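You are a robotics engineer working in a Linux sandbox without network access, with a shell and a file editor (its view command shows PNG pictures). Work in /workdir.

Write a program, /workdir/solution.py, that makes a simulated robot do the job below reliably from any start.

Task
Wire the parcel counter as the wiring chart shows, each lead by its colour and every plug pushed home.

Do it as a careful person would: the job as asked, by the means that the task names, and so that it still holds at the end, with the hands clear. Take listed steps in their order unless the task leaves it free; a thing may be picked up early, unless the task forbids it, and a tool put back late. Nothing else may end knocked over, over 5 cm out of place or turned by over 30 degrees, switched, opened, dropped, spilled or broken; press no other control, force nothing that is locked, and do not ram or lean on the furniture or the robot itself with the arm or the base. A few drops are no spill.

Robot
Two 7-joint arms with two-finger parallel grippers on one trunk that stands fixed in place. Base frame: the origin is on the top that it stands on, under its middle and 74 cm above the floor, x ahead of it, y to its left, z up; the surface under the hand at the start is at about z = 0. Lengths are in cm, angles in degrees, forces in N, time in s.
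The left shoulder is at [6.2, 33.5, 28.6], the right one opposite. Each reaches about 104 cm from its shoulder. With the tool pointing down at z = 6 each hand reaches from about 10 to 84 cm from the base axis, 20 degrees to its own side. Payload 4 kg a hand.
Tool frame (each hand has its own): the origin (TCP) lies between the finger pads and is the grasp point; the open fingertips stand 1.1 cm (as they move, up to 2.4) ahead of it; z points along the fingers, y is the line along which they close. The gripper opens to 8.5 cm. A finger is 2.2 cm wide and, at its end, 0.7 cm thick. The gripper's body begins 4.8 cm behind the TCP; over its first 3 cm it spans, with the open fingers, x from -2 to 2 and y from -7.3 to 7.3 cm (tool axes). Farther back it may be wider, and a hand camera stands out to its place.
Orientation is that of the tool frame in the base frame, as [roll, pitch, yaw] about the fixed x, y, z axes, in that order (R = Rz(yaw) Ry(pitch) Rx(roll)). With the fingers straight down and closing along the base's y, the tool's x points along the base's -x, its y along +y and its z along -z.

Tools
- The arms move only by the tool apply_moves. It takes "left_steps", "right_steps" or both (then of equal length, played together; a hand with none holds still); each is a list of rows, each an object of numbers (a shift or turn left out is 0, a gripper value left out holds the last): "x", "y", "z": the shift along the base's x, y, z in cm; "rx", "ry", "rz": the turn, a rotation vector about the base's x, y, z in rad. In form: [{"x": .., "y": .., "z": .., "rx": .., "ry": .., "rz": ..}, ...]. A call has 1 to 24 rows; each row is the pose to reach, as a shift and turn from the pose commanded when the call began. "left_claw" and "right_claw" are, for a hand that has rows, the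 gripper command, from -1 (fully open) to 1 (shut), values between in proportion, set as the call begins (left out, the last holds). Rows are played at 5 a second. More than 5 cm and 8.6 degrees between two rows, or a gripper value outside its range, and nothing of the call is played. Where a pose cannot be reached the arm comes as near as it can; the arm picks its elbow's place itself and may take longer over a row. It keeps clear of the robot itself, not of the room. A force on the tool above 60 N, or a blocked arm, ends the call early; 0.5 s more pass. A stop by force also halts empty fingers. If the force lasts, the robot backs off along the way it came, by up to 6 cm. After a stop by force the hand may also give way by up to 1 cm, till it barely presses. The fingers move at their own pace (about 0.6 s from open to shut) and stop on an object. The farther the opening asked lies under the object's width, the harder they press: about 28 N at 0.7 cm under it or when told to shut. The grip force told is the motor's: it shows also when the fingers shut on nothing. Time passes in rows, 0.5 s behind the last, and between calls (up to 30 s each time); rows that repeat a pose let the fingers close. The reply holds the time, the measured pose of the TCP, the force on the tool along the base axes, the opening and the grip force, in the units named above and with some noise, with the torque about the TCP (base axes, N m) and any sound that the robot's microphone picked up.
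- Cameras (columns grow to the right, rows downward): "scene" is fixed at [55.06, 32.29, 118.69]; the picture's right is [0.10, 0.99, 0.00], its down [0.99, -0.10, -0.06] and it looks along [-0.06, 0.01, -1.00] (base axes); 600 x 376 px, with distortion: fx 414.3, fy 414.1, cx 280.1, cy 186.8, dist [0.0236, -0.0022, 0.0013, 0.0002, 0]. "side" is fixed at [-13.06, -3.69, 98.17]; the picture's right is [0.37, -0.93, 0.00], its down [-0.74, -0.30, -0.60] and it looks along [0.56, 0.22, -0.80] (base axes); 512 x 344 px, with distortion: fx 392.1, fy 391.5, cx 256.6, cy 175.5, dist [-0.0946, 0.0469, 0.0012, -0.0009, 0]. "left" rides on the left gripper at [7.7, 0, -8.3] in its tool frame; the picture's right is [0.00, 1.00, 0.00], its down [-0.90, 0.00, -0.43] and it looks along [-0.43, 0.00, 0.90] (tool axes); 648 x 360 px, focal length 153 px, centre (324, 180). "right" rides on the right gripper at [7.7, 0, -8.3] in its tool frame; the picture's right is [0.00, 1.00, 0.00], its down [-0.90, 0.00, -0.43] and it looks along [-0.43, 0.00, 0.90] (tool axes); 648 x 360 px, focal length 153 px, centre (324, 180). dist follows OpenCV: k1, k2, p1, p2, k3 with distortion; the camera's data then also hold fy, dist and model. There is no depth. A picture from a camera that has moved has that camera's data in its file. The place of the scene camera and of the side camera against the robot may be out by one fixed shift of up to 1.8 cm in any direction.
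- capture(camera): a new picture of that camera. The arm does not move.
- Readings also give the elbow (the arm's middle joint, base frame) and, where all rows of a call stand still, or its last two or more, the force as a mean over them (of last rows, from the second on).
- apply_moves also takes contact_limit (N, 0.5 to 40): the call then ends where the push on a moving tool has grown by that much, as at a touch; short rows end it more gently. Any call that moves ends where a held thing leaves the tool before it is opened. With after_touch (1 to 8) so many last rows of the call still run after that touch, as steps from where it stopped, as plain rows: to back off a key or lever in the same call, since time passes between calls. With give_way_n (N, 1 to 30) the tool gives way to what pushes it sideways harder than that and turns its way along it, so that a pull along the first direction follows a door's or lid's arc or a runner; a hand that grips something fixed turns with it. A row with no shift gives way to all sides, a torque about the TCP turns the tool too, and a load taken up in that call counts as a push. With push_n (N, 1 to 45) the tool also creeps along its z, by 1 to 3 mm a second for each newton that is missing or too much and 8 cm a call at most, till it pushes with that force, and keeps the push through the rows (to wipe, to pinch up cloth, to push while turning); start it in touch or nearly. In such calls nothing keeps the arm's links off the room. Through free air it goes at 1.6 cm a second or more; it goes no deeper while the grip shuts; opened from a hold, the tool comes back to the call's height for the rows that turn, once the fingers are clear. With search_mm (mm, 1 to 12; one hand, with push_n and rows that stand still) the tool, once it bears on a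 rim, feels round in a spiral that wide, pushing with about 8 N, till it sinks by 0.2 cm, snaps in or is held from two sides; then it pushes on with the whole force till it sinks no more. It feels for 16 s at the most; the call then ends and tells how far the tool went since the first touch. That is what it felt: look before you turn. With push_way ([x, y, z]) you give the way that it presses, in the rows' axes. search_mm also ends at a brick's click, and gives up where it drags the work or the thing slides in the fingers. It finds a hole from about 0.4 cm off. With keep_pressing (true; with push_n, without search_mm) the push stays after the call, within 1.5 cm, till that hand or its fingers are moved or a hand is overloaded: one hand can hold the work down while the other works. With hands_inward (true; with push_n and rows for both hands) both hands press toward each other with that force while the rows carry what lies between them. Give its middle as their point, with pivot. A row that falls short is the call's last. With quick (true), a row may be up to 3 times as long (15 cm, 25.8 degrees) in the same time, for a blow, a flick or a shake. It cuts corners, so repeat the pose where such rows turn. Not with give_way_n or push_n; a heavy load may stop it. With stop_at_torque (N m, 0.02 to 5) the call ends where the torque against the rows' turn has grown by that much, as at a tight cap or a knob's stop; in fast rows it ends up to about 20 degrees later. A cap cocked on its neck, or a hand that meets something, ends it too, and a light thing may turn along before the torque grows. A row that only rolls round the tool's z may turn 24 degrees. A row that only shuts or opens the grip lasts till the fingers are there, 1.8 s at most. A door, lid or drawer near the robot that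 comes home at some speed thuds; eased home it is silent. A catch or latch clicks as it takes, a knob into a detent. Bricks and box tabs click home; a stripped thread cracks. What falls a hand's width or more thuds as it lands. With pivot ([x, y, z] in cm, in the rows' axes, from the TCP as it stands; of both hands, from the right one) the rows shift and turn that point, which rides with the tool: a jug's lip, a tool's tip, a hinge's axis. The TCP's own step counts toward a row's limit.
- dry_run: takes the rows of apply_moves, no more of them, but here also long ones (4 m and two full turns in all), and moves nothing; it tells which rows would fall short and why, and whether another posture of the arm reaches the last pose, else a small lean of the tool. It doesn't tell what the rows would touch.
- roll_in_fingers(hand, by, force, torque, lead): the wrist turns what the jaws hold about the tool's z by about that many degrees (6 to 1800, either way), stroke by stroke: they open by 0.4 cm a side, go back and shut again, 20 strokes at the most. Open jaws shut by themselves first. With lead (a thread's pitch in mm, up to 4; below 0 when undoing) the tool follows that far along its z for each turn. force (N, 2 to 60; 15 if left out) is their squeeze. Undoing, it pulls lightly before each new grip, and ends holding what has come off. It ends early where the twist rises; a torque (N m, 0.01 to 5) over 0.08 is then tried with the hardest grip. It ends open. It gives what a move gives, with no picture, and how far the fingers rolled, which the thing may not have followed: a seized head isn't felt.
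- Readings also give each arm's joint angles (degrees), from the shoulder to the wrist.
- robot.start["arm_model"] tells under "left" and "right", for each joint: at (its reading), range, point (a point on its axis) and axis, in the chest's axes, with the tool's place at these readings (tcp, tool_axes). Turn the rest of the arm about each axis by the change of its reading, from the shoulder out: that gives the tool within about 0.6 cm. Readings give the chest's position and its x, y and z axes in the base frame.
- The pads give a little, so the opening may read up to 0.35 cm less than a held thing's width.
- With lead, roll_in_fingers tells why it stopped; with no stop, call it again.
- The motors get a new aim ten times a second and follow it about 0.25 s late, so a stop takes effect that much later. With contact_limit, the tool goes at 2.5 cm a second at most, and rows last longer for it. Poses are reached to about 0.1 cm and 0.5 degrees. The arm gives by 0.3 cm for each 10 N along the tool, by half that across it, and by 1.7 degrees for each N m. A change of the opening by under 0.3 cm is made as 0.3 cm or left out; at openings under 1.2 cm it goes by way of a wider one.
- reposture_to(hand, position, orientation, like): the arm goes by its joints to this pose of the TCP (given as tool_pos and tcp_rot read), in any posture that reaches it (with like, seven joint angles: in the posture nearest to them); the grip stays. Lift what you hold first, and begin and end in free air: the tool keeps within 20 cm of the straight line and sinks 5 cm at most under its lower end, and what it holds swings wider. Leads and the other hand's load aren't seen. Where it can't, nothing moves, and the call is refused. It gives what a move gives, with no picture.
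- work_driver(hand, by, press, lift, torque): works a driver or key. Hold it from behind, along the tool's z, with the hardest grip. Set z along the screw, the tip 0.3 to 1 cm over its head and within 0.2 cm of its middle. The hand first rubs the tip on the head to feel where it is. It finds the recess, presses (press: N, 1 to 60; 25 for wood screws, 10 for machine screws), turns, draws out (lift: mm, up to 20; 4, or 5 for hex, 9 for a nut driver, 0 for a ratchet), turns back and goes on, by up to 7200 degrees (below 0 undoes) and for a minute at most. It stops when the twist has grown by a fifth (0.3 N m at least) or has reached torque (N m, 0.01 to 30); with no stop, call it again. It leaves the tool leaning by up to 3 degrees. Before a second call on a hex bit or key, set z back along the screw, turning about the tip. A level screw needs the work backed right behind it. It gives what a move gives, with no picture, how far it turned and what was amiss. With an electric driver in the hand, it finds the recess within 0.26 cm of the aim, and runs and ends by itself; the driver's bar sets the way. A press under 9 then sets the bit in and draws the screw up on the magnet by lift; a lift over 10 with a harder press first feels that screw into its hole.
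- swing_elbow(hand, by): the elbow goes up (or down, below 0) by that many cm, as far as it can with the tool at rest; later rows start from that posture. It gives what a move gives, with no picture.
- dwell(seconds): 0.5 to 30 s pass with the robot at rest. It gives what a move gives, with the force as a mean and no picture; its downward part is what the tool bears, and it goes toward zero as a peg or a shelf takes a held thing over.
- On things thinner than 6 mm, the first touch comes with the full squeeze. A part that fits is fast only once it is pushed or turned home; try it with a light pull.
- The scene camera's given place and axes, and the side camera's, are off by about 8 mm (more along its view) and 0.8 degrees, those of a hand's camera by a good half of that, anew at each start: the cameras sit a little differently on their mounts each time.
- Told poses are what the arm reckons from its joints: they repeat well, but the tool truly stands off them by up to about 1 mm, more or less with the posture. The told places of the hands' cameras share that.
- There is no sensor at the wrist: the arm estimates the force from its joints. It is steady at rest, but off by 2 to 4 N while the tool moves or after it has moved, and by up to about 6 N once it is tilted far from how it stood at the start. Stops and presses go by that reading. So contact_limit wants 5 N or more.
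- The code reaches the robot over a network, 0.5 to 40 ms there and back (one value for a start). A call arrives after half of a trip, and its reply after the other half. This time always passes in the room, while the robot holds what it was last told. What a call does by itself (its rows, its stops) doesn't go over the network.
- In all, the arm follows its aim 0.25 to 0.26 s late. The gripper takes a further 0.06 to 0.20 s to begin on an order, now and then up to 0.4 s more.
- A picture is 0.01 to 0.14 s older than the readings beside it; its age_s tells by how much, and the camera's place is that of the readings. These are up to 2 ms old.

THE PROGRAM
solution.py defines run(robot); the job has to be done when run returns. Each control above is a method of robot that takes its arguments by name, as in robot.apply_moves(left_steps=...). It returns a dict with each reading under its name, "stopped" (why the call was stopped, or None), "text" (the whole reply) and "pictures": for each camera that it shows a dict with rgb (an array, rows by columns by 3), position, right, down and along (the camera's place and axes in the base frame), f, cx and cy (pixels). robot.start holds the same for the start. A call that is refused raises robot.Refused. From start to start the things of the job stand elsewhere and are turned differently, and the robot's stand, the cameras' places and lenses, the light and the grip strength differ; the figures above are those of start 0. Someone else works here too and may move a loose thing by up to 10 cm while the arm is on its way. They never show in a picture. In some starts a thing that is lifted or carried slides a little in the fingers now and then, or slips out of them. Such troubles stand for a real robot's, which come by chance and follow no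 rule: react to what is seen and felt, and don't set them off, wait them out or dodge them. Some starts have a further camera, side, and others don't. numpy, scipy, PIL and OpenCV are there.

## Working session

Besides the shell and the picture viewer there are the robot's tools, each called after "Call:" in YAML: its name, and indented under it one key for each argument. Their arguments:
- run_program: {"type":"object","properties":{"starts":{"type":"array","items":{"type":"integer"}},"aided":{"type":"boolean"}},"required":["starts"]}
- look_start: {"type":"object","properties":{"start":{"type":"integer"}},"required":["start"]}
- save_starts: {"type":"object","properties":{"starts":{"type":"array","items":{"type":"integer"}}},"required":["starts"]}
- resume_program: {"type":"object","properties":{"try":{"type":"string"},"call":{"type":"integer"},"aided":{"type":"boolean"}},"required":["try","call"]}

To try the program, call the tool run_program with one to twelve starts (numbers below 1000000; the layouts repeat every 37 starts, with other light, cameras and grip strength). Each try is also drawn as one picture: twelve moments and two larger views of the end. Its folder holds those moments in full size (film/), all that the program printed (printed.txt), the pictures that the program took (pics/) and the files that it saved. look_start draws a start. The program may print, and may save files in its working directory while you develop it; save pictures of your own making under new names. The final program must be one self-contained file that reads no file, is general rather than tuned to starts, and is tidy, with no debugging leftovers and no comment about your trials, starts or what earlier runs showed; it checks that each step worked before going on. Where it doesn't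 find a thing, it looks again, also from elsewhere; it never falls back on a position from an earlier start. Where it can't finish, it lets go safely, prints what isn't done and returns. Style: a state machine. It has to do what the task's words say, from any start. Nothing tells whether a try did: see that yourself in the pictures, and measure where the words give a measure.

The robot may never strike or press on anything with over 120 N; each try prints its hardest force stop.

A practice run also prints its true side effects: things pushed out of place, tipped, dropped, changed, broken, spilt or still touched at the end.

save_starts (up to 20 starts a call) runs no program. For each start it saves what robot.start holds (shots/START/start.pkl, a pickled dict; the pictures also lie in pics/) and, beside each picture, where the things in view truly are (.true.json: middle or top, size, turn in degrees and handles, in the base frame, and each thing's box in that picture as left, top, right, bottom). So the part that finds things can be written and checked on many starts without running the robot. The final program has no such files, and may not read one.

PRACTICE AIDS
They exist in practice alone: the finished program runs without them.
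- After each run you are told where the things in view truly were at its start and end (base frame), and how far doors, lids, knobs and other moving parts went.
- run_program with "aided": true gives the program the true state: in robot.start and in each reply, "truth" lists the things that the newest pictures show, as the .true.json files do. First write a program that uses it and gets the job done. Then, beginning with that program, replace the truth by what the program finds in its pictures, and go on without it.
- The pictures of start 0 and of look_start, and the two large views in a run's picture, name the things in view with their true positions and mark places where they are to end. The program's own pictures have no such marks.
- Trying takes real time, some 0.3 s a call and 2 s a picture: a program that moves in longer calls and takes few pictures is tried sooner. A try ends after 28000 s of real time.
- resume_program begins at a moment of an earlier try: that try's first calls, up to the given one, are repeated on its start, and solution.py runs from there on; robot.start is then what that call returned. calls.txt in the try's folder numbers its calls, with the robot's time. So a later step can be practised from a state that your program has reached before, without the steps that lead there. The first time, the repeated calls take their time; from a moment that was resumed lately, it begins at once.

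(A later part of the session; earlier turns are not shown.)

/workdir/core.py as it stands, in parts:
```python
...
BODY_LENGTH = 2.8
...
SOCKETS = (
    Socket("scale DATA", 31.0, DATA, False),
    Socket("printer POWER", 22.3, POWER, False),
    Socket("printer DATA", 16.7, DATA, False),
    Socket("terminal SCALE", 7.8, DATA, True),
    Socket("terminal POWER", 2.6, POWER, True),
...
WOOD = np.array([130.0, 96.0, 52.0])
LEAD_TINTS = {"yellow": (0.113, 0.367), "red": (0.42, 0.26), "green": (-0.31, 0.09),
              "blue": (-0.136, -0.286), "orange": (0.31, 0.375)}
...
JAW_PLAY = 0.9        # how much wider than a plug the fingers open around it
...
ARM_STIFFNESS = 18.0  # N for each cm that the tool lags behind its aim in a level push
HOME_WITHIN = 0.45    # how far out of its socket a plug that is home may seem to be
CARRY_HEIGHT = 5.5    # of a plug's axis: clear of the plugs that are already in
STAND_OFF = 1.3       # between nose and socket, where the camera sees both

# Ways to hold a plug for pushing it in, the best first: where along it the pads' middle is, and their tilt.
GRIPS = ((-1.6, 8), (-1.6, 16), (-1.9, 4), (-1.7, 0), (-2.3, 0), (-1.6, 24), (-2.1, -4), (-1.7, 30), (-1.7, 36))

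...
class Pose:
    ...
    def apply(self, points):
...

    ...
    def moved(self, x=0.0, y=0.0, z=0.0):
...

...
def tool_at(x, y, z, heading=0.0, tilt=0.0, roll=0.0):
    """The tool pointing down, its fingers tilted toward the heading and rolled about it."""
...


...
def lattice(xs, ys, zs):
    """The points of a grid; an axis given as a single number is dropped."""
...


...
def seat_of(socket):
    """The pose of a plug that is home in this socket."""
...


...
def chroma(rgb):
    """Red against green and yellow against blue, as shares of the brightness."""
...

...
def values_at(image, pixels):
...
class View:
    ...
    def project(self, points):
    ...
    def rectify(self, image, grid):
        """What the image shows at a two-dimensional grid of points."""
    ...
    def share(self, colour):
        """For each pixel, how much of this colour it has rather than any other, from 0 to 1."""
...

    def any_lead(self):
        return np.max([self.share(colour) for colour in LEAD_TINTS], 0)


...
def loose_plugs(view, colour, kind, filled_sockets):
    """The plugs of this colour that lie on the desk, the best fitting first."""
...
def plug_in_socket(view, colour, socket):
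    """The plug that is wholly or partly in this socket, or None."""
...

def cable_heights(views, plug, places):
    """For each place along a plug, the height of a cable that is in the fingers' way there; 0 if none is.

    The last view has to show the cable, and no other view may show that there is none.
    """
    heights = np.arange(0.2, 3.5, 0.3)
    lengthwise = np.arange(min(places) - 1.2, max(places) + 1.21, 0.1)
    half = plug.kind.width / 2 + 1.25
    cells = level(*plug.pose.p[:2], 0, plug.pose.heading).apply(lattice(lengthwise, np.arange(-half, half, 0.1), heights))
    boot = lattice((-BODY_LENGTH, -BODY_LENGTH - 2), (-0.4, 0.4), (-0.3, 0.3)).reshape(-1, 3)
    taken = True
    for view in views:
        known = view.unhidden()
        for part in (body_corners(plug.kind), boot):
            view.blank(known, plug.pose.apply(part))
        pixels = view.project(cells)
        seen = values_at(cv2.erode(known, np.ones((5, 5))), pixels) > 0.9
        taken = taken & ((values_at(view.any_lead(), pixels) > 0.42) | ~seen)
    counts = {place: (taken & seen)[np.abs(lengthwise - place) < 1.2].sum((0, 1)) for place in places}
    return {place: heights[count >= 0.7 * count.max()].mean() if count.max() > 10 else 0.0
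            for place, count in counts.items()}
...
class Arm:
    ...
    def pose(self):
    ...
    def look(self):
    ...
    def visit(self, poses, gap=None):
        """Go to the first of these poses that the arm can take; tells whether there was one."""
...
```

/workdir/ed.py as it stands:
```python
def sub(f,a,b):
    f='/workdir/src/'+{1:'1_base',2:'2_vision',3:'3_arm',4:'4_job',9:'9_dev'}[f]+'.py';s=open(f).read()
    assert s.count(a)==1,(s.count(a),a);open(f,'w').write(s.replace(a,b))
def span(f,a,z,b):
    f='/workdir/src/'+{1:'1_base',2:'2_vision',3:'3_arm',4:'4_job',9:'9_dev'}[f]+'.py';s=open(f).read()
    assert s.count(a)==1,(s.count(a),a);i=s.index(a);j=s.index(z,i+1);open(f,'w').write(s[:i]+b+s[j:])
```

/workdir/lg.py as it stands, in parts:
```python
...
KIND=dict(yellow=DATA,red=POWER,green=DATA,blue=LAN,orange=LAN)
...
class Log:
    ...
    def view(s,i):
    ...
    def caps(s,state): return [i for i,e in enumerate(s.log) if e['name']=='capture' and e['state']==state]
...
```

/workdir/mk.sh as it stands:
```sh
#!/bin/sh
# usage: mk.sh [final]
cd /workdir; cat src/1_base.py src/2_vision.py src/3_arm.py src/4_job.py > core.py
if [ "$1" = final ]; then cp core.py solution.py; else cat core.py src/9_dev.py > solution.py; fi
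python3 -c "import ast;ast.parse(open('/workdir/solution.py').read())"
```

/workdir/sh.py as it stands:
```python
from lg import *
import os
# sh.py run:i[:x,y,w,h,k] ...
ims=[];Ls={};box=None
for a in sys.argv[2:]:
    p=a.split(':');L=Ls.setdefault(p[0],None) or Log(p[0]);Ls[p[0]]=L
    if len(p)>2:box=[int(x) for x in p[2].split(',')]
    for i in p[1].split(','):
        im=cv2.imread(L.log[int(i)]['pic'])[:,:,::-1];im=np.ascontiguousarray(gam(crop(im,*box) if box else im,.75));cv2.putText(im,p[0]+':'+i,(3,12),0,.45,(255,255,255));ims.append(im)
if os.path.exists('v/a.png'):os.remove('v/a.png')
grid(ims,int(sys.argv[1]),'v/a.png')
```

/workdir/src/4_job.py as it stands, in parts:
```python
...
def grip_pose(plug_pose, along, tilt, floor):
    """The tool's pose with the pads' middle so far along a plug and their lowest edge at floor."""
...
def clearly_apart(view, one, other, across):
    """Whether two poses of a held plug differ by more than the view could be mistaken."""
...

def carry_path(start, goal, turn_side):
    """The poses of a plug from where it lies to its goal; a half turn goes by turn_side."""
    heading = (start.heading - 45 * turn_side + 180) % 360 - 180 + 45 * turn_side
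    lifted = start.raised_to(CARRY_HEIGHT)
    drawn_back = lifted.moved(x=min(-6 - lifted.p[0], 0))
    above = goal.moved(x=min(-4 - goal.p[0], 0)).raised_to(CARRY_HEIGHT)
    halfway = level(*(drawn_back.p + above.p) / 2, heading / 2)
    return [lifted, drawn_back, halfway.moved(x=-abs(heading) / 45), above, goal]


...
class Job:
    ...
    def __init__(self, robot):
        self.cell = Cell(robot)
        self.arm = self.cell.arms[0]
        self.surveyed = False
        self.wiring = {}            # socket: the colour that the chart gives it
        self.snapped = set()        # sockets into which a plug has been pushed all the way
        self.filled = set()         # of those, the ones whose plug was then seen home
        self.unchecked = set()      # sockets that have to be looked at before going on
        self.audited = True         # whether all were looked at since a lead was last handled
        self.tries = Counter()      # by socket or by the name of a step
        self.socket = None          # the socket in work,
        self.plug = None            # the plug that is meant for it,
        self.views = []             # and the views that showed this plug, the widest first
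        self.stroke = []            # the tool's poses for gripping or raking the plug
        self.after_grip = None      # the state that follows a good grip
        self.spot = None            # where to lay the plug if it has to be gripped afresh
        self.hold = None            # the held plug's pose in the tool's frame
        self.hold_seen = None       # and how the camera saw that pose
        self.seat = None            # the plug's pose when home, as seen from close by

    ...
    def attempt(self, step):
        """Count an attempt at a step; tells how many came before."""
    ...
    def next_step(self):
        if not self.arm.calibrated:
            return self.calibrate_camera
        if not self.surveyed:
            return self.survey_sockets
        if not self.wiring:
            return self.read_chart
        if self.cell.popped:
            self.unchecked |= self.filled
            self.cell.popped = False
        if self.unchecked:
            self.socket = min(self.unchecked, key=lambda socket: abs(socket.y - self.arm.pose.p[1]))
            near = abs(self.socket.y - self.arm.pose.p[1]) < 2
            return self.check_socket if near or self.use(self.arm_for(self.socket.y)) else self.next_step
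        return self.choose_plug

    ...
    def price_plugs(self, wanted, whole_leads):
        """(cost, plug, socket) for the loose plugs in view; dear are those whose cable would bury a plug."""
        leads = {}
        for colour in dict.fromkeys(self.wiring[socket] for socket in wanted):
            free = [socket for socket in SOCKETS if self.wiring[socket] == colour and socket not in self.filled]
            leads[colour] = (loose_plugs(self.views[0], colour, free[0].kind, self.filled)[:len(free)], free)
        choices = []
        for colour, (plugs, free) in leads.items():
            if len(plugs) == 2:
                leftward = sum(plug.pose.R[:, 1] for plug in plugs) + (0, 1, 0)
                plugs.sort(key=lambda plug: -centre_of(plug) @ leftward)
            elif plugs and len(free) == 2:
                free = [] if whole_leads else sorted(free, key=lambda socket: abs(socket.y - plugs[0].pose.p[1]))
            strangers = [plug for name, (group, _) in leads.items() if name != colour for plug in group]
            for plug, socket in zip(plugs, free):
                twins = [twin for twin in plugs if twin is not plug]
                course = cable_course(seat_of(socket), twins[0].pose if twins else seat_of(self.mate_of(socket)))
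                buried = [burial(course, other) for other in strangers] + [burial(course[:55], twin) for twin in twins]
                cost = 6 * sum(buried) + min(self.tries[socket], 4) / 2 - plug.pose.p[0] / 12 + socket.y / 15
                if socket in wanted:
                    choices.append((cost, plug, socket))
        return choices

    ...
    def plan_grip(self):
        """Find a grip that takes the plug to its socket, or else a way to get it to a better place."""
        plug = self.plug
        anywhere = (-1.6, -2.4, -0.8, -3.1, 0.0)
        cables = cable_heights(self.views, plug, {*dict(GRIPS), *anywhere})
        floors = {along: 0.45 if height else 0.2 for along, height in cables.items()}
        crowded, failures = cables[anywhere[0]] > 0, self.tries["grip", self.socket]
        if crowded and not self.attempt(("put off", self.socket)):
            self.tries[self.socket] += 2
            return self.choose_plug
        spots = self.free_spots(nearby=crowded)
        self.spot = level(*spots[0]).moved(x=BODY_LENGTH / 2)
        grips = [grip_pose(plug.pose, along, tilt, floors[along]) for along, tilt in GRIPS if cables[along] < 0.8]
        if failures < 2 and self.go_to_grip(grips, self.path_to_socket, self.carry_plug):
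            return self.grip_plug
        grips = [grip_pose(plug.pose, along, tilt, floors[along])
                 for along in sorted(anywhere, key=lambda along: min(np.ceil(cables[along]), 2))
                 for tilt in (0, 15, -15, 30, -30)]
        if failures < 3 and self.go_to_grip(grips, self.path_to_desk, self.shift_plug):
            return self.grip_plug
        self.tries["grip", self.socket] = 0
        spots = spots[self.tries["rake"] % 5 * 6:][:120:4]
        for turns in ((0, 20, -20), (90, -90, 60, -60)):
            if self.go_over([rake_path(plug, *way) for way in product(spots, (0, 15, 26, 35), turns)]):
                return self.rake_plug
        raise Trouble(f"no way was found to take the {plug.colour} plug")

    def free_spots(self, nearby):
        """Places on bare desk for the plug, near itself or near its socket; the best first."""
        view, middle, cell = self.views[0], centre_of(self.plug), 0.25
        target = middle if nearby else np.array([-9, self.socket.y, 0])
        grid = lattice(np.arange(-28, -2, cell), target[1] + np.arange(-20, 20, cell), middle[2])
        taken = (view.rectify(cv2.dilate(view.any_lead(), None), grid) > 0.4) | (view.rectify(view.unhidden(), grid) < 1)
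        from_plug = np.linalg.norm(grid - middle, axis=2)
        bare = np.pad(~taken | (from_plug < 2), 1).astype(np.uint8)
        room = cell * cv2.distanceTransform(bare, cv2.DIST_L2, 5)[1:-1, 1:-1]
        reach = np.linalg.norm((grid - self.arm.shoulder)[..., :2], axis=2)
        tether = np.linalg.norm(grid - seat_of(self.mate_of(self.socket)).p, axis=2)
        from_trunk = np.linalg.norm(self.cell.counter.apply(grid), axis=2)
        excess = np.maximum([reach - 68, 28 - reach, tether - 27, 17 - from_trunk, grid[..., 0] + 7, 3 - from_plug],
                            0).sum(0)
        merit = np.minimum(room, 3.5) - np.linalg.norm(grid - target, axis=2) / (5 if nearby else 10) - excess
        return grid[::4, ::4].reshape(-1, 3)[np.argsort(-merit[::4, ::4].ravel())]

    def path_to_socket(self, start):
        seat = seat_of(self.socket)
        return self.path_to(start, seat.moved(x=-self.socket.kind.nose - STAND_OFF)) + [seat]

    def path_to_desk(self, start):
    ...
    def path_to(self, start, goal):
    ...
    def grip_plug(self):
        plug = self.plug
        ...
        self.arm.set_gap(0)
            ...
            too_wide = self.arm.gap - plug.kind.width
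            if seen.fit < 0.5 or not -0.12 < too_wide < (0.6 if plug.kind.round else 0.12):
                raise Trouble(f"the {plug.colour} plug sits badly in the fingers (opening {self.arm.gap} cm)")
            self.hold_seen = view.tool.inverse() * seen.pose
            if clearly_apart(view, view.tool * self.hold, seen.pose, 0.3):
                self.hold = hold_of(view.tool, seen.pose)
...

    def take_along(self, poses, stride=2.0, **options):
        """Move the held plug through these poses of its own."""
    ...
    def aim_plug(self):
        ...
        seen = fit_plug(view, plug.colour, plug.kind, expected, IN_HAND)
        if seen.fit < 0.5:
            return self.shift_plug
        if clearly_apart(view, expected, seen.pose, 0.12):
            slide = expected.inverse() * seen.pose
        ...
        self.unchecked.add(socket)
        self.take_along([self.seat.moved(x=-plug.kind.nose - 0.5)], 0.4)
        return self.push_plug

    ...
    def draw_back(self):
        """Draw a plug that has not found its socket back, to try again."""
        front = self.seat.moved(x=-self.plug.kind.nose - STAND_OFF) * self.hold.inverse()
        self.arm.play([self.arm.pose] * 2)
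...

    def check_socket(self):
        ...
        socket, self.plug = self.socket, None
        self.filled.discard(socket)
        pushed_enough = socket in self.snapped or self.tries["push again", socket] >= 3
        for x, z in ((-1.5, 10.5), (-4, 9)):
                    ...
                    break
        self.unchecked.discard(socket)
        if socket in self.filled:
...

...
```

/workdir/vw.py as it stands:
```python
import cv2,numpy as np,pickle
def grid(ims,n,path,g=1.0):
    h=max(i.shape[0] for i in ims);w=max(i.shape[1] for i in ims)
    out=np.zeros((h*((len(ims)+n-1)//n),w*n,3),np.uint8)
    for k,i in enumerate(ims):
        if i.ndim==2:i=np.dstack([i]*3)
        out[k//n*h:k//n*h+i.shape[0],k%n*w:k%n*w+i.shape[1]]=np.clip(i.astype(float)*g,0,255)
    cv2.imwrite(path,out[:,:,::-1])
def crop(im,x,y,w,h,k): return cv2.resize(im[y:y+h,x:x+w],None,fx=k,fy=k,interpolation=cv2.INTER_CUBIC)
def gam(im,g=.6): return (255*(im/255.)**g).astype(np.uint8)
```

View /workdir/v/a.png

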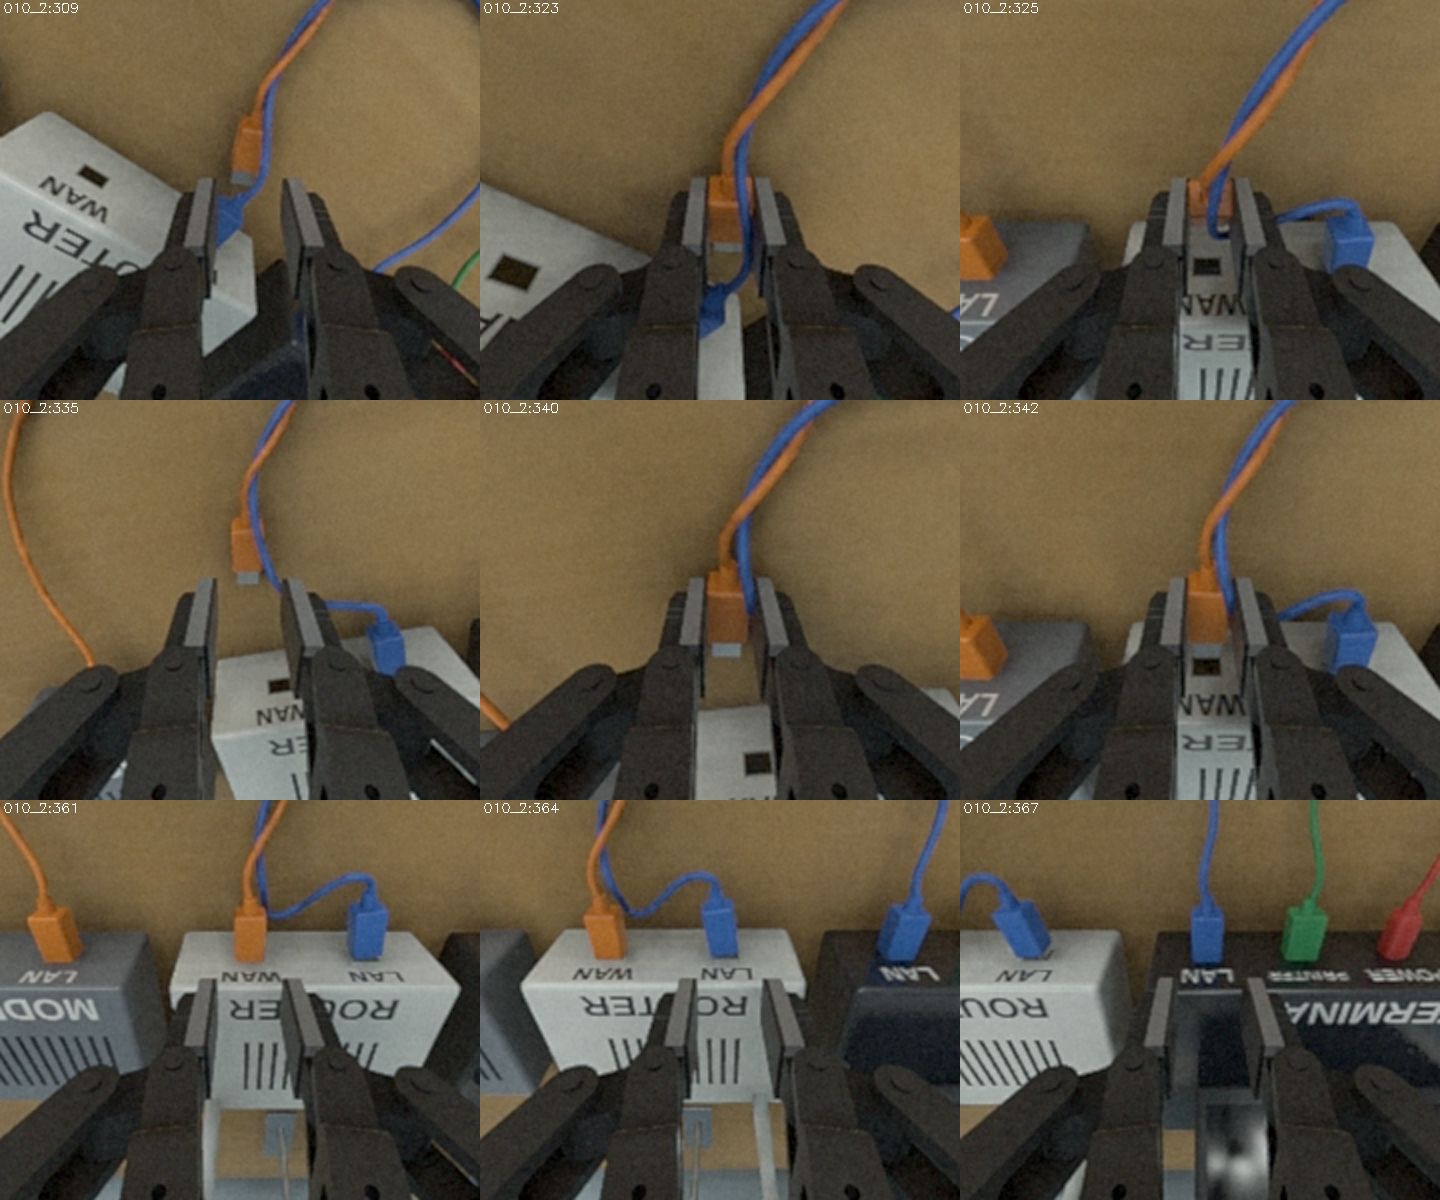

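```bash
cd /workdir && python3 lg.py 010_23 228 440 | cut -c1-150 | grep -v "captu\|choose_plug\|let_go"; python3 - <<'EOF'
from lg import *
L=Log('010_23');print([(i,L.log[i]['state'][:4]) for s in('inspect_plug','grip_plug','aim_plug') for i in L.caps(s) if 228<i<460])
print(Log('010_2').log[324]['reply']['text'][-600:])
EOF
```

```text
228 l inspect_plug 3 apply {'left_steps': 7, 'left_claw': 0.36} [-8.12 32.89  7.73] h-23 F [-0.  1. -1.] 2.69   
234 l plan_grip 3 apply {'left_steps': 9} [-17.9   11.77  27.92] h-23 F [ 0.  1. -1.] 2.69   
235 l plan_grip 3 repos {} [-17.95  11.82  27.94] h-73 F [-0.  1. -1.] 2.69   
236 l plan_grip 3 repos {} [-18.14  11.87  27.95] h-123 F [-1. -1. -1.] 2.69   
237 l plan_grip 3 repos {} [-18.27  11.89  27.97] h-173 F [-1.  0. -1.] 2.69   
238 l plan_grip 3 repos {} [-18.38  11.93  27.96] h137 F [-1.  0. -2.] 2.69   
239 l plan_grip 3 repos {} [-18.46  11.95  28.03] h87 F [-1.  0. -1.] 2.69   
240 l plan_grip 3 apply {'left_steps': 11} [-7.17 36.99  6.97] h86 F [-1.  1. -1.] 2.69   
241 l rake_plug 3 apply {'left_steps': 4, 'left_claw': 0.81} [-7.19 36.99  6.96] h86 F [-1.  1. -0.] 0.74   
242 l rake_plug 3 apply {'left_steps': 9, 'contact_limit': 9} [-7.15 37.    3.02] h86 F [-0.  2.  0.] 0.74   
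243 l rake_plug 3 apply {'left_steps': 18, 'contact_limit': 9} [-7.87 25.08  2.99] h86 F [-1.  1. -1.] 0.74   
244 l rake_plug 3 apply {'left_steps': 4} [-7.96 25.01  7.92] h86 F [-1.  1. -1.] 0.74   
255 l inspect_plug 3 apply {'left_steps': 12, 'left_claw': 0.36} [-10.1   26.46   7.87] h-63 F [ 1.  1. -1.] 2.65   
258 l plan_grip 3 apply {'left_steps': 2} [-10.64  27.48   6.81] h-61 F [-0.  2. -1.] 2.65   
259 l grip_plug 3 apply {'left_steps': 8, 'contact_limit': 9} [-10.64  27.5    2.78] h-61 F [-0.  1. -0.] 2.65   
260 l grip_plug 3 apply {'left_steps': 4, 'left_claw': 1.0} [-10.64  27.52   2.81] h-61 F [-0.  0. -1.] 1.79   
261 l shift_plug 3 apply {'left_steps': 15} [-8.62  7.85  7.77] h0 F [ 0.  1. -1.] 1.79   
262 l lay_down 3 apply {'left_steps': 9, 'contact_limit': 6} [-8.64  7.82  2.96] h-0 F [ 0.  1. -1.] 1.79   
269 l inspect_plug 3 apply {'left_steps': 7, 'left_claw': 0.36} [-8.9   7.49  8.06] h-15 F [-1.  1. -2.] 2.69   
272 l plan_grip 3 apply {'left_steps': 3} [-9.34  7.76  6.78] h-14 F [ 1.  0. -1.] 2.69   
273 l grip_plug 3 apply {'left_steps': 9, 'contact_limit': 9} [-9.35  7.73  2.71] h-14 F [-1. -1. -1.] 2.69   
274 l grip_plug 3 apply {'left_steps': 4, 'left_claw': 1.0} [-9.35  7.72  2.73] h-14 F [-0. -0. -1.] 1.79   
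276 l carry_plug 3 apply {'left_steps': 10} [-4.11  7.77  5.11] h0 F [-2. -0. -0.] 1.79   
278 l aim_plug 3 apply {'left_steps': 3} [-3.33  7.81  5.13] h0 F [-1. -0. -2.] 1.79   
279 l push_plug 3 apply {'left_steps': 11, 'contact_limit': 30.0} [-2.24  7.84  5.22] h0 F [-17.  -4.   4.] 1.79   
280 l push_plug 3 apply {'left_steps': 4, 'contact_limit': 11.4} [-1.92  7.82  5.15] h0 F [ 2.  2. -3.] 1.79 stopped in row 3 (left hand): the force o
293 l inspect_plug 0 apply {'left_steps': 13, 'left_claw': 0.36} [-11.78  30.3    6.53] h66 F [-1. -0. -1.] 2.69   
294 l inspect_plug 0 apply {'left_steps': 2} [-11.79  30.3    6.75] h66 F [-1.  0. -1.] 2.69   
298 l plan_grip 0 apply {'left_steps': 4} [-9.43 31.51  6.9 ] h64 F [-1.  1.  0.] 2.69   
299 l grip_plug 0 apply {'left_steps': 9, 'contact_limit': 9} [-9.45 31.47  2.84] h64 F [-2.  0.  1.] 2.69   
300 l grip_plug 0 apply {'left_steps': 4, 'left_claw': 1.0} [-9.44 31.43  2.92] h64 F [-2.  0.  1.] 1.79   
302 l lay_down 0 apply {'left_steps': 1, 'contact_limit': 6} [-9.44 31.43  2.91] h64 F [-2.  0.  1.] 1.79   
313 l inspect_plug 0 apply {'left_steps': 13, 'left_claw': 0.36} [-11.75  30.18   6.72] h68 F [-0.  0. -0.] 2.69   
317 l plan_grip 0 apply {'left_steps': 4} [-9.36 31.43  6.83] h67 F [-1.  0. -0.] 2.69   
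318 l grip_plug 0 apply {'left_steps': 9, 'contact_limit': 9} [-9.43 31.46  2.81] h67 F [1. 1. 1.] 2.69   
319 l grip_plug 0 apply {'left_steps': 4, 'left_claw': 1.0} [-9.41 31.43  2.8 ] h67 F [0. 1. 0.] 1.79   
321 l lay_down 0 apply {'left_steps': 1, 'contact_limit': 6} [-9.41 31.43  2.8 ] h67 F [0. 0. 0.] 1.79   
331 l inspect_plug 0 apply {'left_steps': 11, 'left_claw': 0.36} [-11.13  27.3   11.34] h67 F [ 0. -0.  0.] 2.69   
341 l plan_grip 0 apply {'left_steps': 3} [-9.78 30.43  6.82] h67 F [-1.  1. -0.] 2.69   
342 l grip_plug 0 apply {'left_steps': 8, 'contact_limit': 9} [-9.81 30.44  2.87] h67 F [-0.  2.  1.] 2.69   
343 l grip_plug 0 apply {'left_steps': 4, 'left_claw': 1.0} [-9.8  30.44  2.9 ] h67 F [-1.  2.  0.] 0.23   
354 l inspect_plug 0 apply {'left_steps': 14, 'left_claw': 0.36} [-11.85  30.45   6.77] h73 F [-1. -0.  0.] 2.73   
357 l plan_grip 0 apply {'left_steps': 9} [-6.81 35.43  6.94] h38 F [-1.  0. -1.] 2.73   
358 l rake_plug 0 apply {'left_steps': 4, 'left_claw': 0.81} [-6.79 35.43  6.96] h38 F [-1. -0. -1.] 0.9   
359 l rake_plug 0 apply {'left_steps': 9, 'contact_limit': 9} [-6.81 35.43  2.97] h38 F [-1. -0. -0.] 0.9   
360 l rake_plug 0 apply {'left_steps': 18, 'contact_limit': 9} [-16.32  28.05   3.03] h38 F [-1. -1. -1.] 0.9   
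361 l rake_plug 0 apply {'left_steps': 4} [-16.3   28.08   7.96] h38 F [-0. -0. -1.] 0.9   
370 l inspect_plug 0 apply {'left_steps': 14, 'left_claw': 0.36} [-19.62  24.33   7.47] h81 F [-0.  0. -0.] 2.69   
376 l plan_grip 0 apply {'left_steps': 8} [-23.23  13.74  28.05] h41 F [ 0.  1. -1.] 2.69   
377 l plan_grip 0 repos {} [-24.28  12.7   25.41] h64 F [-1.  1. -1.] 2.69   
378 l plan_grip 0 repos {} [-21.72  13.27  28.05] h81 F [-1.  1. -1.] 2.69   
379 l plan_grip 0 apply {'left_steps': 8} [-17.67  24.22   6.77] h81 F [-0.  1.  0.] 2.69   
380 l grip_plug 0 apply {'left_steps': 8, 'contact_limit': 9} [-17.63  24.25   2.84] h81 F [-2.  1.  0.] 2.69   
381 l grip_plug 0 apply {'left_steps': 4, 'left_claw': 1.0} [-17.63  24.24   2.82] h81 F [-2.  1.  0.] 1.79   
383 l carry_plug 0 apply {'left_steps': 19} [-5.49 31.01  5.21] h-0 F [-1.  1. -2.] 1.79   
385 l shift_plug 0 apply {'left_steps': 10} [-15.83  24.02   7.72] h-0 F [-1.  0. -0.] 1.79   
386 l lay_down 0 apply {'left_steps': 8, 'contact_limit': 6} [-15.85  24.04   2.94] h-0 F [-0. -1. -0.] 1.79   
393 l inspect_plug 0 apply {'left_steps': 10, 'left_claw': 0.36} [-13.88  24.56   8.08] h48 F [-0.  2. -1.] 2.69   
397 l plan_grip 0 apply {'left_steps': 9} [-15.23  23.2    6.81] h48 F [-1.  0.  0.] 2.69   
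398 l grip_plug 0 apply {'left_steps': 9, 'contact_limit': 9} [-15.14  23.22   2.83] h47 F [-1.  1.  1.] 2.69   
399 l grip_plug 0 apply {'left_steps': 4, 'left_claw': 1.0} [-15.14  23.21   2.81] h47 F [-1.  1.  1.] 1.79   
401 l carry_plug 0 apply {'left_steps': 15} [-5.51 31.02  5.26] h0 F [-0. -0. -1.] 1.79   
403 l shift_plug 0 apply {'left_steps': 10} [-19.94  25.98   7.76] h0 F [-1.  0. -1.] 1.79   
404 l lay_down 0 apply {'left_steps': 9, 'contact_limit': 6} [-19.94  26.01   2.96] h0 F [-0. -0. -0.] 1.79   
411 l inspect_plug 0 apply {'left_steps': 10, 'left_claw': 0.36} [-18.15  26.55   8.  ] h50 F [-0.  0. -1.] 2.69   
415 l plan_grip 0 apply {'left_steps': 9} [-19.28  25.1    6.8 ] h50 F [-0.  1.  1.] 2.69   
416 l grip_plug 0 apply {'left_steps': 9, 'contact_limit': 9} [-19.26  25.13   2.82] h50 F [-1.  1.  0.] 2.69   
417 l grip_plug 0 apply {'left_steps': 4, 'left_claw': 1.0} [-19.23  25.12   2.83] h50 F [-1.  1.  1.] 1.79   
419 l carry_plug 0 apply {'left_steps': 15} [-5.42 30.98  5.24] h0 F [-1. -0. -2.] 1.79   
421 l shift_plug 0 apply {'left_steps': 10} [-16.79  23.98   7.7 ] h0 F [-1.  0. -1.] 1.79   
422 l lay_down 0 apply {'left_steps': 8, 'contact_limit': 6} [-16.77  23.98   3.  ] h0 F [-0.  1. -0.] 1.79   
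429 l inspect_plug 0 apply {'left_steps': 7, 'left_claw': 0.36} [-14.6   23.98   7.98] h29 F [ 1.  0. -1.] 2.69   
433 l plan_grip 0 apply {'left_steps': 9} [-16.32  23.09   6.85] h29 F [0. 0. 0.] 2.69   
434 l grip_plug 0 apply {'left_steps': 9, 'contact_limit': 9} [-16.27  23.07   2.78] h29 F [ 0.  0. -0.] 2.69   
435 l grip_plug 0 apply {'left_steps': 4, 'left_claw': 1.0} [-16.27  23.06   2.79] h29 F [-0. -0.  0.] 1.79   
437 l lay_down 0 apply {'left_steps': 1, 'contact_limit': 6} [-16.28  23.07   2.79] h29 F [0. 0. 0.] 1.79   
[(229, 'insp'), (256, 'insp'), (270, 'insp'), (295, 'insp'), (314, 'insp'), (332, 'insp'), (355, 'insp'), (371, 'insp'), (394, 'insp'), (412, 'insp'), (430, 'insp'), (445, 'insp'), (275, 'grip'), (301, 'grip'), (320, 'grip'), (382, 'grip'), (400, 'grip'), (418, 'grip'), (436, 'grip'), (451, 'grip'), (277, 'aim_'), (384, 'aim_'), (402, 'aim_'), (420, 'aim_')]
t_finger_gap: 1.6
left_finger_force: 23.7
left_joint angles: [-3.6, 39.4, -44.4, 126.4, -118.7, -28.4, -42.9]
left_elbow: [32.3, 35.39, 61.4]
right_tool_pos: [37.41, -33.55, 24.4]
right_tcp_rot: [-180.0, 0.1, -179.9]
right_contact_force: [0.7, -0.1, 0.5]
right_moment: [0.0, 0.12, 0.01]
right_finger_gap: 8.51
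right_finger_force: 0.1
right_joint angles: [-122.1, -46.0, -71.5, 112.2, -43.1, 87.1, -119.4]
right_elbow: [21.5, -6.51, 57.39]
left joints allow a turn about the tool's z of: [230.0, -180.0]
chest position: [0.0, 0.0, 28.59]
chest axes: [[1.0, 0.0, 0.0], [0.0, 1.0, 0.0], [0.0, 0.0, 1.0]]
```

```bash
cd /workdir && python3 sh.py 5 010_23:229,256,270,275,277,295,301,332,371,382,384,394,400,402,436:274,150,100,100,3; python3 t14.py 010_23 grip_plug aim_plug | tail -22; python3 - <<'EOF'
from lg import *
L=Log('010_23')
for i in (229,295,384):print([t for t in L.log[i]['reply']['truth'] if t['name']=='yellow plug'])
EOF
```

```text
177 grip_ 4 fit 1.00 seen-guess [ 0.21  0.01 -0.2 ] pitch -0.5 true-guess [0.05 0.06 0.05] h 0 90
179 aim_p 4 fit 1.00 seen-guess [ 0.2   0.03 -0.15] pitch -0.5 true-guess [ 0.02  0.03 -0.01] h 0 90
196 grip_ 1 fit 0.95 seen-guess [ 0.25  0.01 -0.16] pitch -1.5 true-guess [0.05 0.02 0.05] h -0 90
198 aim_p 1 fit 1.00 seen-guess [ 0.1   0.01 -0.07] pitch -1.4 true-guess [ 0.06 -0.01 -0.  ] h -0 90
215 grip_ 2 fit 1.00 seen-guess [ 0.14  0.01 -0.14] pitch 1.5 true-guess [-0.02  0.04  0.  ] h 0 90
217 aim_p 2 fit 1.00 seen-guess [ 0.21  0.   -0.21] pitch 0.4 true-guess [ 0.01 -0.02  0.02] h -0 90
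275 grip_ 3 fit 0.99 seen-guess [ 0.15  0.   -0.12] pitch 3.9 true-guess [-0.03  0.04  0.1 ] h -0 88
277 aim_p 3 fit 1.00 seen-guess [ 0.15  0.01 -0.1 ] pitch 3.5 true-guess [-0.05 -0.    0.02] h -0 88
301 grip_ 0 fit 0.48 seen-guess [0.38 0.01 0.09] pitch -0.5 true-guess [0.14 0.07 0.1 ] h 2 90
320 grip_ 0 fit 0.49 seen-guess [ 0.44  0.01 -0.07] pitch -0.3 true-guess [ 0.13 -0.05  0.  ] h -0 90
382 grip_ 0 fit 0.50 seen-guess [ 0.53  0.02 -0.1 ] pitch 0.3 true-guess [ 0.04 -0.02 -0.  ] h -0 90
384 aim_p 0 fit 0.49 seen-guess [ 0.55  0.01 -0.13] pitch -2.4 true-guess [0.07 0.03 0.  ] h -0 93
400 grip_ 0 fit 0.51 seen-guess [ 0.3   0.01 -0.04] pitch 1.2 true-guess [0.   0.01 0.  ] h -1 90
402 aim_p 0 fit 0.46 seen-guess [0.37 0.01 0.02] pitch -1.7 true-guess [0.03 0.   0.04] h -0 90
418 grip_ 0 fit 0.51 seen-guess [ 0.33  0.02 -0.01] pitch 0.8 true-guess [ 0.   -0.02  0.  ] h -1 89
420 aim_p 0 fit 0.47 seen-guess [0.37 0.02 0.03] pitch -1.3 true-guess [ 0.06 -0.03  0.07] h -0 90
436 grip_ 0 fit 0.47 seen-guess [ 0.35  0.02 -0.04] pitch 0.0 true-guess [0.08 0.02 0.  ] h 1 89
451 grip_ 0 fit 0.49 seen-guess [0.3  0.01 0.01] pitch -1.2 true-guess [ 0.02 -0.03 -0.  ] h -0 89
480 grip_ 0 fit 0.51 seen-guess [ 0.33  0.01 -0.06] pitch 1.9 true-guess [ 0.03  0.04 -0.  ] h 1 89
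482 aim_p 0 fit 0.46 seen-guess [0.27 0.   0.06] pitch -0.7 true-guess [-0.05  0.07  0.02] h 1 88
498 grip_ 0 fit 0.48 seen-guess [0.26 0.02 0.04] pitch 0.5 true-guess [-0.05  0.01  0.1 ] h -0 88
513 grip_ 0 fit 0.46 seen-guess [0.24 0.01 0.04] pitch 0.3 true-guess [ 0.09 -0.    0.  ] h -0 88
[{'name': 'yellow plug', 'centre': [86.5, 63.2, 0.6], 'size': [1.8, 1.2, 4.5], 'yaw': -159.0, 'tilt': 90, 'foot_top_z': [0.0, 1.2]}, {'name': 'yellow plug', 'centre': [81.3, 61.2, 0.6], 'size': [1.8, 1.2, 4.5], 'yaw': -159.0, 'tilt': 90, 'foot_top_z': [0.0, 1.2]}]
[{'name': 'yellow plug', 'centre': [79.4, 61.1, 0.6], 'size': [1.8, 1.2, 4.5], 'yaw': -69.0, 'tilt': 90, 'foot_top_z': [0.0, 1.2]}, {'name': 'yellow plug', 'centre': [66.4, 38.0, 3.1], 'size': [1.8, 1.2, 4.5], 'yaw': -135.0, 'tilt': 87, 'foot_top_z': [2.4, 3.8]}]
[{'name': 'yellow plug', 'centre': [81.3, 55.9, 3.0], 'size': [1.8, 1.2, 4.5], 'yaw': -135.0, 'tilt': 93, 'foot_top_z': [2.3, 3.7]}, {'name': 'yellow plug', 'centre': [66.4, 38.0, 3.1], 'size': [1.8, 1.2, 4.5], 'yaw': -136.0, 'tilt': 88, 'foot_top_z': [2.4, 3.7]}]
```

View /workdir/v/a.png

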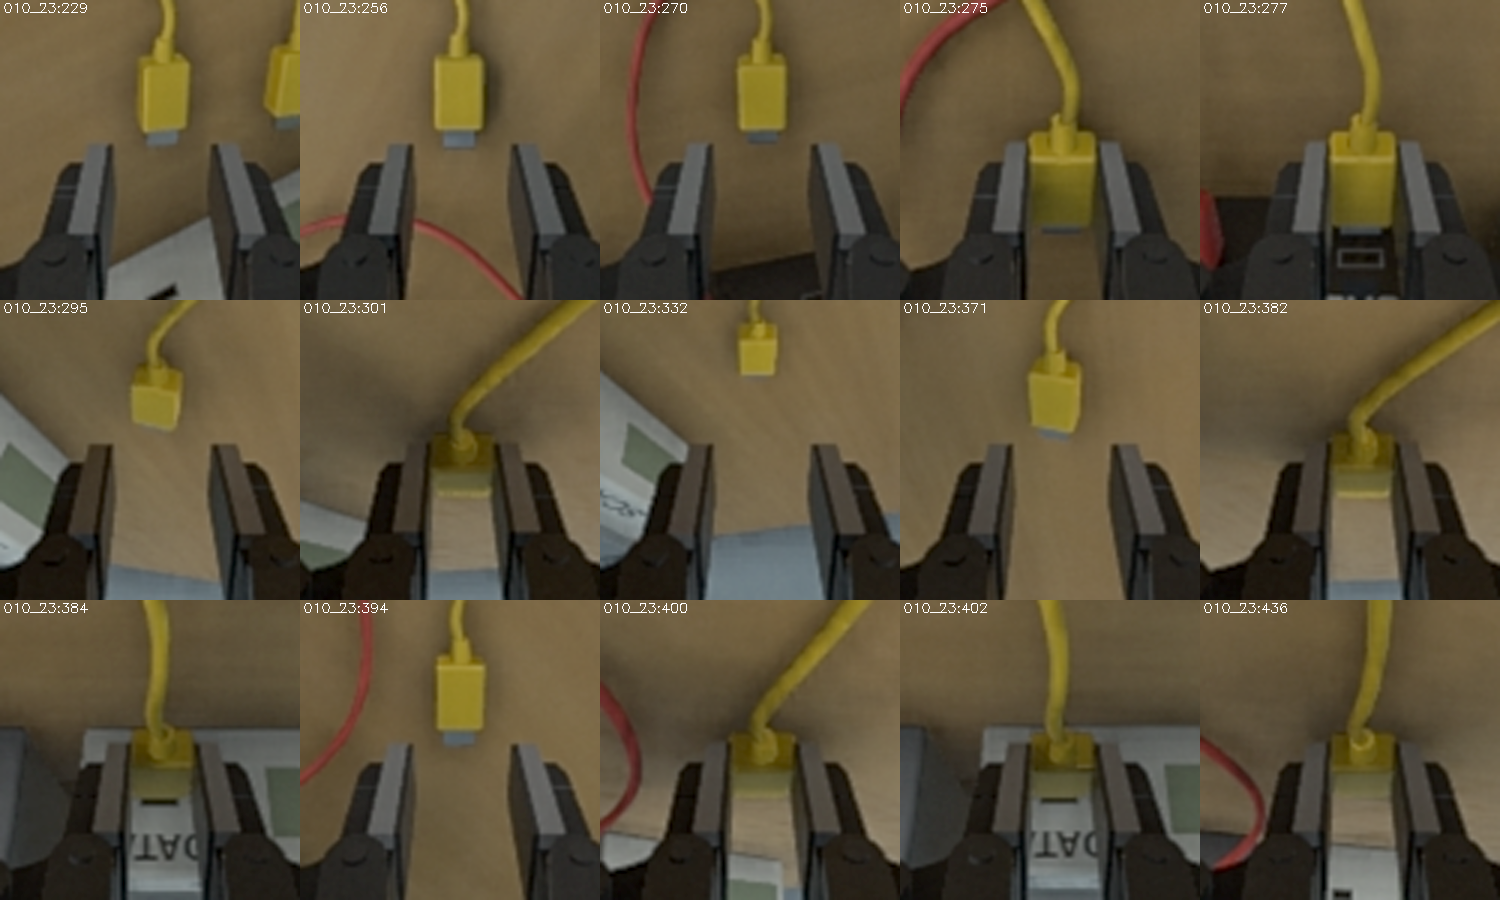

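```bash
cd /workdir && python3 - <<'EOF'
from lg import *
L=Log('010_23')
for i in (275,301,384,400,436):
    v=L.view(i)
    some = v.rgb[::3, ::3].reshape(-1, 3);red, yellow = chroma(some).T;desk = some[(yellow > 0.1) & (red > 0) & (red < 0.25)];gain=WOOD/np.median(desk,0)
    print(i,gain)
    for y in (170,197,208,211,222,240):
        c=v.rgb[y-1:y+2,330:333].mean((0,1));print('   ',y,c.round(),chroma(c*gain),end='')
    print()
EOF
```

```text
275 [1.25 1.14 1.  ]
    170 [76. 64. 20.] [0.11 0.32]    197 [99. 84. 11.] [0.12 0.41]    208 [95. 81. 16.] [0.11 0.37]    211 [86. 74. 14.] [0.1  0.37]    222 [65. 58. 14.] [0.09 0.34]    240 [57. 45. 25.] [0.13 0.23]
301 [1.55 1.43 1.3 ]
    170 [62. 49. 29.] [0.12 0.21]    197 [80. 63. 11.] [0.14 0.39]    208 [64. 58. 27.] [0.07 0.25]    211 [72. 67. 33.] [0.06 0.23]    222 [103.  90.  66.] [0.08 0.15]    240 [79. 82. 79.] [0.01 0.05]
384 [1.43 1.32 1.18]
    170 [65. 54. 26.] [0.1  0.24]    197 [66. 56.  9.] [0.11 0.39]    208 [56. 53. 24.] [0.05 0.24]    211 [60. 57. 28.] [0.06 0.23]    222 [78. 81. 78.] [0.01 0.05]    240 [85. 89. 85.] [0.01 0.05]
400 [1.38 1.28 1.16]
    170 [68. 53. 30.] [0.12 0.22]    197 [95. 77. 17.] [0.12 0.37]    208 [67. 62. 28.] [0.06 0.25]    211 [74. 70. 36.] [0.05 0.22]    222 [108.  94.  68.] [0.08 0.15]    240 [108. 111. 106.] [0.02 0.05]
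436 [1.35 1.25 1.13]
    170 [97. 82. 17.] [0.11 0.37]    197 [95. 80. 17.] [0.11 0.36]    208 [67. 62. 29.] [0.06 0.24]    211 [74. 70. 39.] [0.06 0.2 ]    222 [103.  90.  67.] [0.08 0.15]    240 [106. 110. 105.] [0.02 0.05]
```

```bash
cd /workdir && python3 - <<'EOF'
from ed import *
sub(1,"HOME_WITHIN = 0.45    # how far out of its socket a plug that is home may seem to be\n",
"HOME_WITHIN = 0.4     # how far out of its socket a plug that has just been pushed home may seem to be\nSTAYS_WITHIN = 0.15   # and how much farther out it may seem later on\n")
sub(1,"(-1.6, 24), (-2.1, -4), (-1.7, 30), (-1.7, 36))","(-1.5, 24), (-2.1, -4), (-1.4, 30), (-1.3, 36))")
sub(2,'''def cable_heights(views, plug, places):''','''def rests_on(view, plug, colour):
    """Whether a plug lies on or against a cable of this colour, rather than under it or apart from it."""
    def most_within(margin):
        across = np.linspace(-1, 1, 12) * (plug.kind.width / 2 + margin)
        patch = lattice(np.linspace(-BODY_LENGTH - 2 * margin, margin, 20), across, 0)
        return values_at(view.share(colour), view.project(plug.pose.apply(patch))).max()
    return most_within(0.5) > 0.6 > most_within(-0.3)


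def cable_heights(views, plug, places, colours=LEAD_TINTS):''')
sub(2,"(values_at(view.any_lead(), pixels) > 0.42)","(values_at(view.any_lead(colours), pixels) > 0.42)")
sub(2,'''    def any_lead(self):
        return np.max([self.share(colour) for colour in LEAD_TINTS], 0)''','''    def any_lead(self, colours=LEAD_TINTS):
        return np.max([self.share(colour) for colour in colours], 0)''')
sub(4,'''                cost = 6 * sum(buried) + min(self.tries[socket], 4) / 2 - plug.pose.p[0] / 12 + socket.y / 15
''','''                cost = (6 * sum(buried) + 1.5 * riders + 0.5 * len(twins) + min(self.tries[socket], 4) / 2
                        - plug.pose.p[0] / 12 + socket.y / 15)
''')
sub(4,'''            for plug, socket in zip(plugs, free):''','''            riders = sum(rests_on(self.views[0], stranger, colour) for stranger in strangers)
            for plug, socket in zip(plugs, free):''')
sub(4,"dear are those whose cable would bury a plug.","dear are those whose cable would bury or drag a plug.")
span(4,'''        crowded, failures =''','''        spots = self.free''','''        crowded, failures = cables[anywhere[0]] > 0, self.tries["grip", self.socket]
        if self.lies_under_loose_lead() and not self.attempt(("put off", self.socket)):
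            self.tries[self.socket] += 2
            return self.choose_plug
''')
sub(4,'''    def free_spots(''','''    def lies_under_loose_lead(self):
        loose = {self.wiring[socket] for socket in SOCKETS if socket not in self.filled} - {self.plug.colour}
        return bool(loose) and max(cable_heights(self.views, self.plug, [GRIPS[0][0]], loose).values()) > 0.8

    def free_spots(''')
sub(4,'''        grips = [grip_pose(plug.pose, along, tilt, floors[along])
                 for along in sorted''','''        grips = [grip_pose(plug.pose, along + tilt / 45, tilt, floors[along])
                 for along in sorted''')
sub(4,"if seen.fit < 0.5 or not -0.12","if seen.fit < 0.3 or not -0.12")
sub(4,"if clearly_apart(view, view.tool * self.hold, seen.pose, 0.3):","if seen.fit > 0.65 and clearly_apart(view, view.tool * self.hold, seen.pose, 0.3):")
sub(4,'''        if seen.fit < 0.5:
            return self.shift_plug
        if clearly_apart(view, expected, seen.pose, 0.12):''','''        if seen.fit < 0.3:
            return self.shift_plug
        if clearly_apart(view, expected, seen.pose, 0.12 if seen.fit > 0.65 else 0.25):''')
sub(4,'''        seat = seat_of(self.socket)
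        return self.path_to(start, seat.moved(x=-self.socket.kind.nose - STAND_OFF)) + [seat]
''','''        return self.path_to(start, in_front_of(self.socket)) + [seat_of(self.socket)]
''')
sub(4,'''def carry_path(''','''def in_front_of(socket):
    """The pose of a held plug at which the hand's camera sees the socket over it."""
    return seat_of(socket).moved(x=-socket.kind.nose - 1.5, z=-0.3)


def carry_path(''')
sub(1,"STAND_OFF = 1.3       # between nose and socket, where the camera sees both\n","")
sub(4,"self.seat.moved(x=-self.plug.kind.nose - STAND_OFF) * self.hold","in_front_of(self.socket) * self.hold")
sub(4,"self.take_along([self.seat.moved(x=-plug.kind.nose - 0.5)], 0.4)","self.take_along([self.seat.moved(x=-plug.kind.nose - back) for back in (1.1, 0.5)], 0.4)")
sub(4,'''        self.filled = set()         # of those, the ones whose plug was then seen home
''','''        self.filled = {}            # of those, the ones whose plug was then seen home: how deep it seemed
''')
sub(4,"self.unchecked |= self.filled\n","self.unchecked.update(self.filled)\n")
span(4,"        self.filled.discard(socket)\n","        self.unchecked.discard(socket)",'''        first_depth = self.filled.pop(socket, None)
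        least_depth = -HOME_WITHIN if first_depth is None else min(first_depth, 0.05) - STAYS_WITHIN
        pushed_enough = socket in self.snapped or self.tries["push again", socket] >= 2
        for x, z in ((-1.5, 10.5), (-4, 9)):
            poses = [tool_at(x - tilt / 20, socket.y, z, 0, tilt) for tilt in (8, 0, 20, 36)]
            there = np.linalg.norm(self.arm.pose.p - poses[0].p) < 2
            if there or self.arm.visit(poses, socket.kind.width + JAW_PLAY):
                plug = self.plug = plug_in_socket(self.arm.look(), self.wiring[socket], socket) or self.plug
                if plug and pushed_enough and plug.pose.p[0] > least_depth and abs(plug.pose.heading) < 5:
                    self.filled[socket] = plug.pose.p[0] if first_depth is None else first_depth
                    break
''')
EOF
./mk.sh; python3 - <<'EOF'
from lg import *
for r in ('010_2','010_14','010_18','010_23','008_5','008_34'):
    L=Log(r);o=[]
    for i in L.caps('check_socket'):
        k=L.log[i]['job']['socket']
        p=plug_in_socket(L.view(i),WIRING[k],SOCKETS[k]);o.append('%d:%.2f/%.0f'%(k,p.pose.p[0],p.pose.heading) if p else '%d:-'%k)
    print(r,*o)
    o=[]
    for i in L.caps('choose_plug'):
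        v=L.view(i);f=[SOCKETS[k] for k in L.log[i]['job']['filled']]
        for c,k in KIND.items():
            for p in loose_plugs(v,c,k,f):
                o+=['%d:%s@%.0f on %s'%(i,c,p.pose.p[1],d) for d in KIND if d!=c and rests_on(v,p,d)]
    print('   ',o)
EOF
```

```text
010_2 9:0.05/-0 5:0.18/-0 6:0.19/0 7:0.04/0 2:0.10/-0 3:0.17/-1 1:0.03/0 4:0.12/0 0:0.05/1 8:-0.51/0 8:-0.50/-0 8:-0.01/0 8:0.01/-1 7:-0.29/8 6:0.20/0 5:0.23/-0 4:0.09/1 3:0.14/-1 2:0.09/-0 1:0.07/-0 0:0.03/1 9:0.06/-0
    ['221:red@26 on orange']
010_14 8:0.03/-0 9:0.05/-0 7:0.03/-1 6:0.07/-0 5:0.17/1 3:0.12/-1 4:0.14/0 2:0.03/-0 1:0.05/-0 0:0.05/1 0:0.05/-0 1:0.06/-0 2:0.08/-0 3:0.13/-1 4:0.07/-0 5:0.25/-1 6:0.07/-0 7:0.03/-0 8:0.03/0 9:0.06/-0
    ['161:green@7 on yellow']
010_18 9:0.04/-0 8:0.00/1 7:0.02/-0 5:0.26/0 6:0.14/0 2:0.07/0 3:0.05/0 4:0.04/1 1:-0.04/0 0:-0.05/0 0:-0.04/1 1:-0.06/0 2:-0.01/-0 3:0.03/0 4:0.06/0 5:0.29/-0 6:0.12/0 7:0.01/0 8:0.02/0 9:0.03/0
    []
010_23 9:-0.00/0 8:-0.08/0 6:0.13/-0 7:0.01/-1 5:0.13/-0 4:0.07/-0 1:0.01/0 2:0.03/-0 3:0.08/-1 1:0.00/1 2:0.01/0 3:0.05/-1 4:0.09/0 5:0.12/0 6:0.15/-0 7:-0.05/-0 8:-0.11/0 9:-0.00/0
    []
008_5 9:0.10/-0 7:-0.02/-0 8:0.02/0 6:0.10/0 5:0.21/-1 4:0.14/1 2:0.15/-0 1:0.04/0 0:-0.06/0 3:0.13/0 0:- 0:- 0:-0.06/0 1:-0.08/3 2:0.01/-0 3:0.18/1 4:0.14/1 5:0.23/-0 6:0.19/-0 7:-0.03/-0 8:0.07/-0 9:0.07/0
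    ['112:red@23 on orange']
008_34 8:-0.05/1 9:-0.48/-2 9:-0.47/-3 9:-0.03/0 6:-0.47/0 6:-0.46/1 6:0.08/-1 7:-0.02/0 5:0.63/0 4:0.06/1 1:-0.05/0 2:-0.01/-0 0:-0.08/0 3:0.04/-0 0:-0.07/0 1:-0.04/0 2:-0.04/-0 4:0.11/0 5:0.22/-0 6:0.07/0 7:-0.07/1 8:-0.07/-2 9:-0.01/0
    []
```

```bash
cd /workdir && rm -f v/a.png; python3 - <<'EOF'
from lg import *
L=Log('010_2');ims=[]
for i in (73,127,306,309):
    v=L.view(i);g=lattice(np.arange(1,-24,-.08),np.arange(2,-36,-.08),.7)
    ims+=[gam(v.rectify(v.rgb,g),.7),255*v.rectify(v.any_lead(),g),255*(v.rectify(v.any_lead(),g)>.25)]
grid(ims,3,'v/a.png')
EOF
```

```text
(no output)
```

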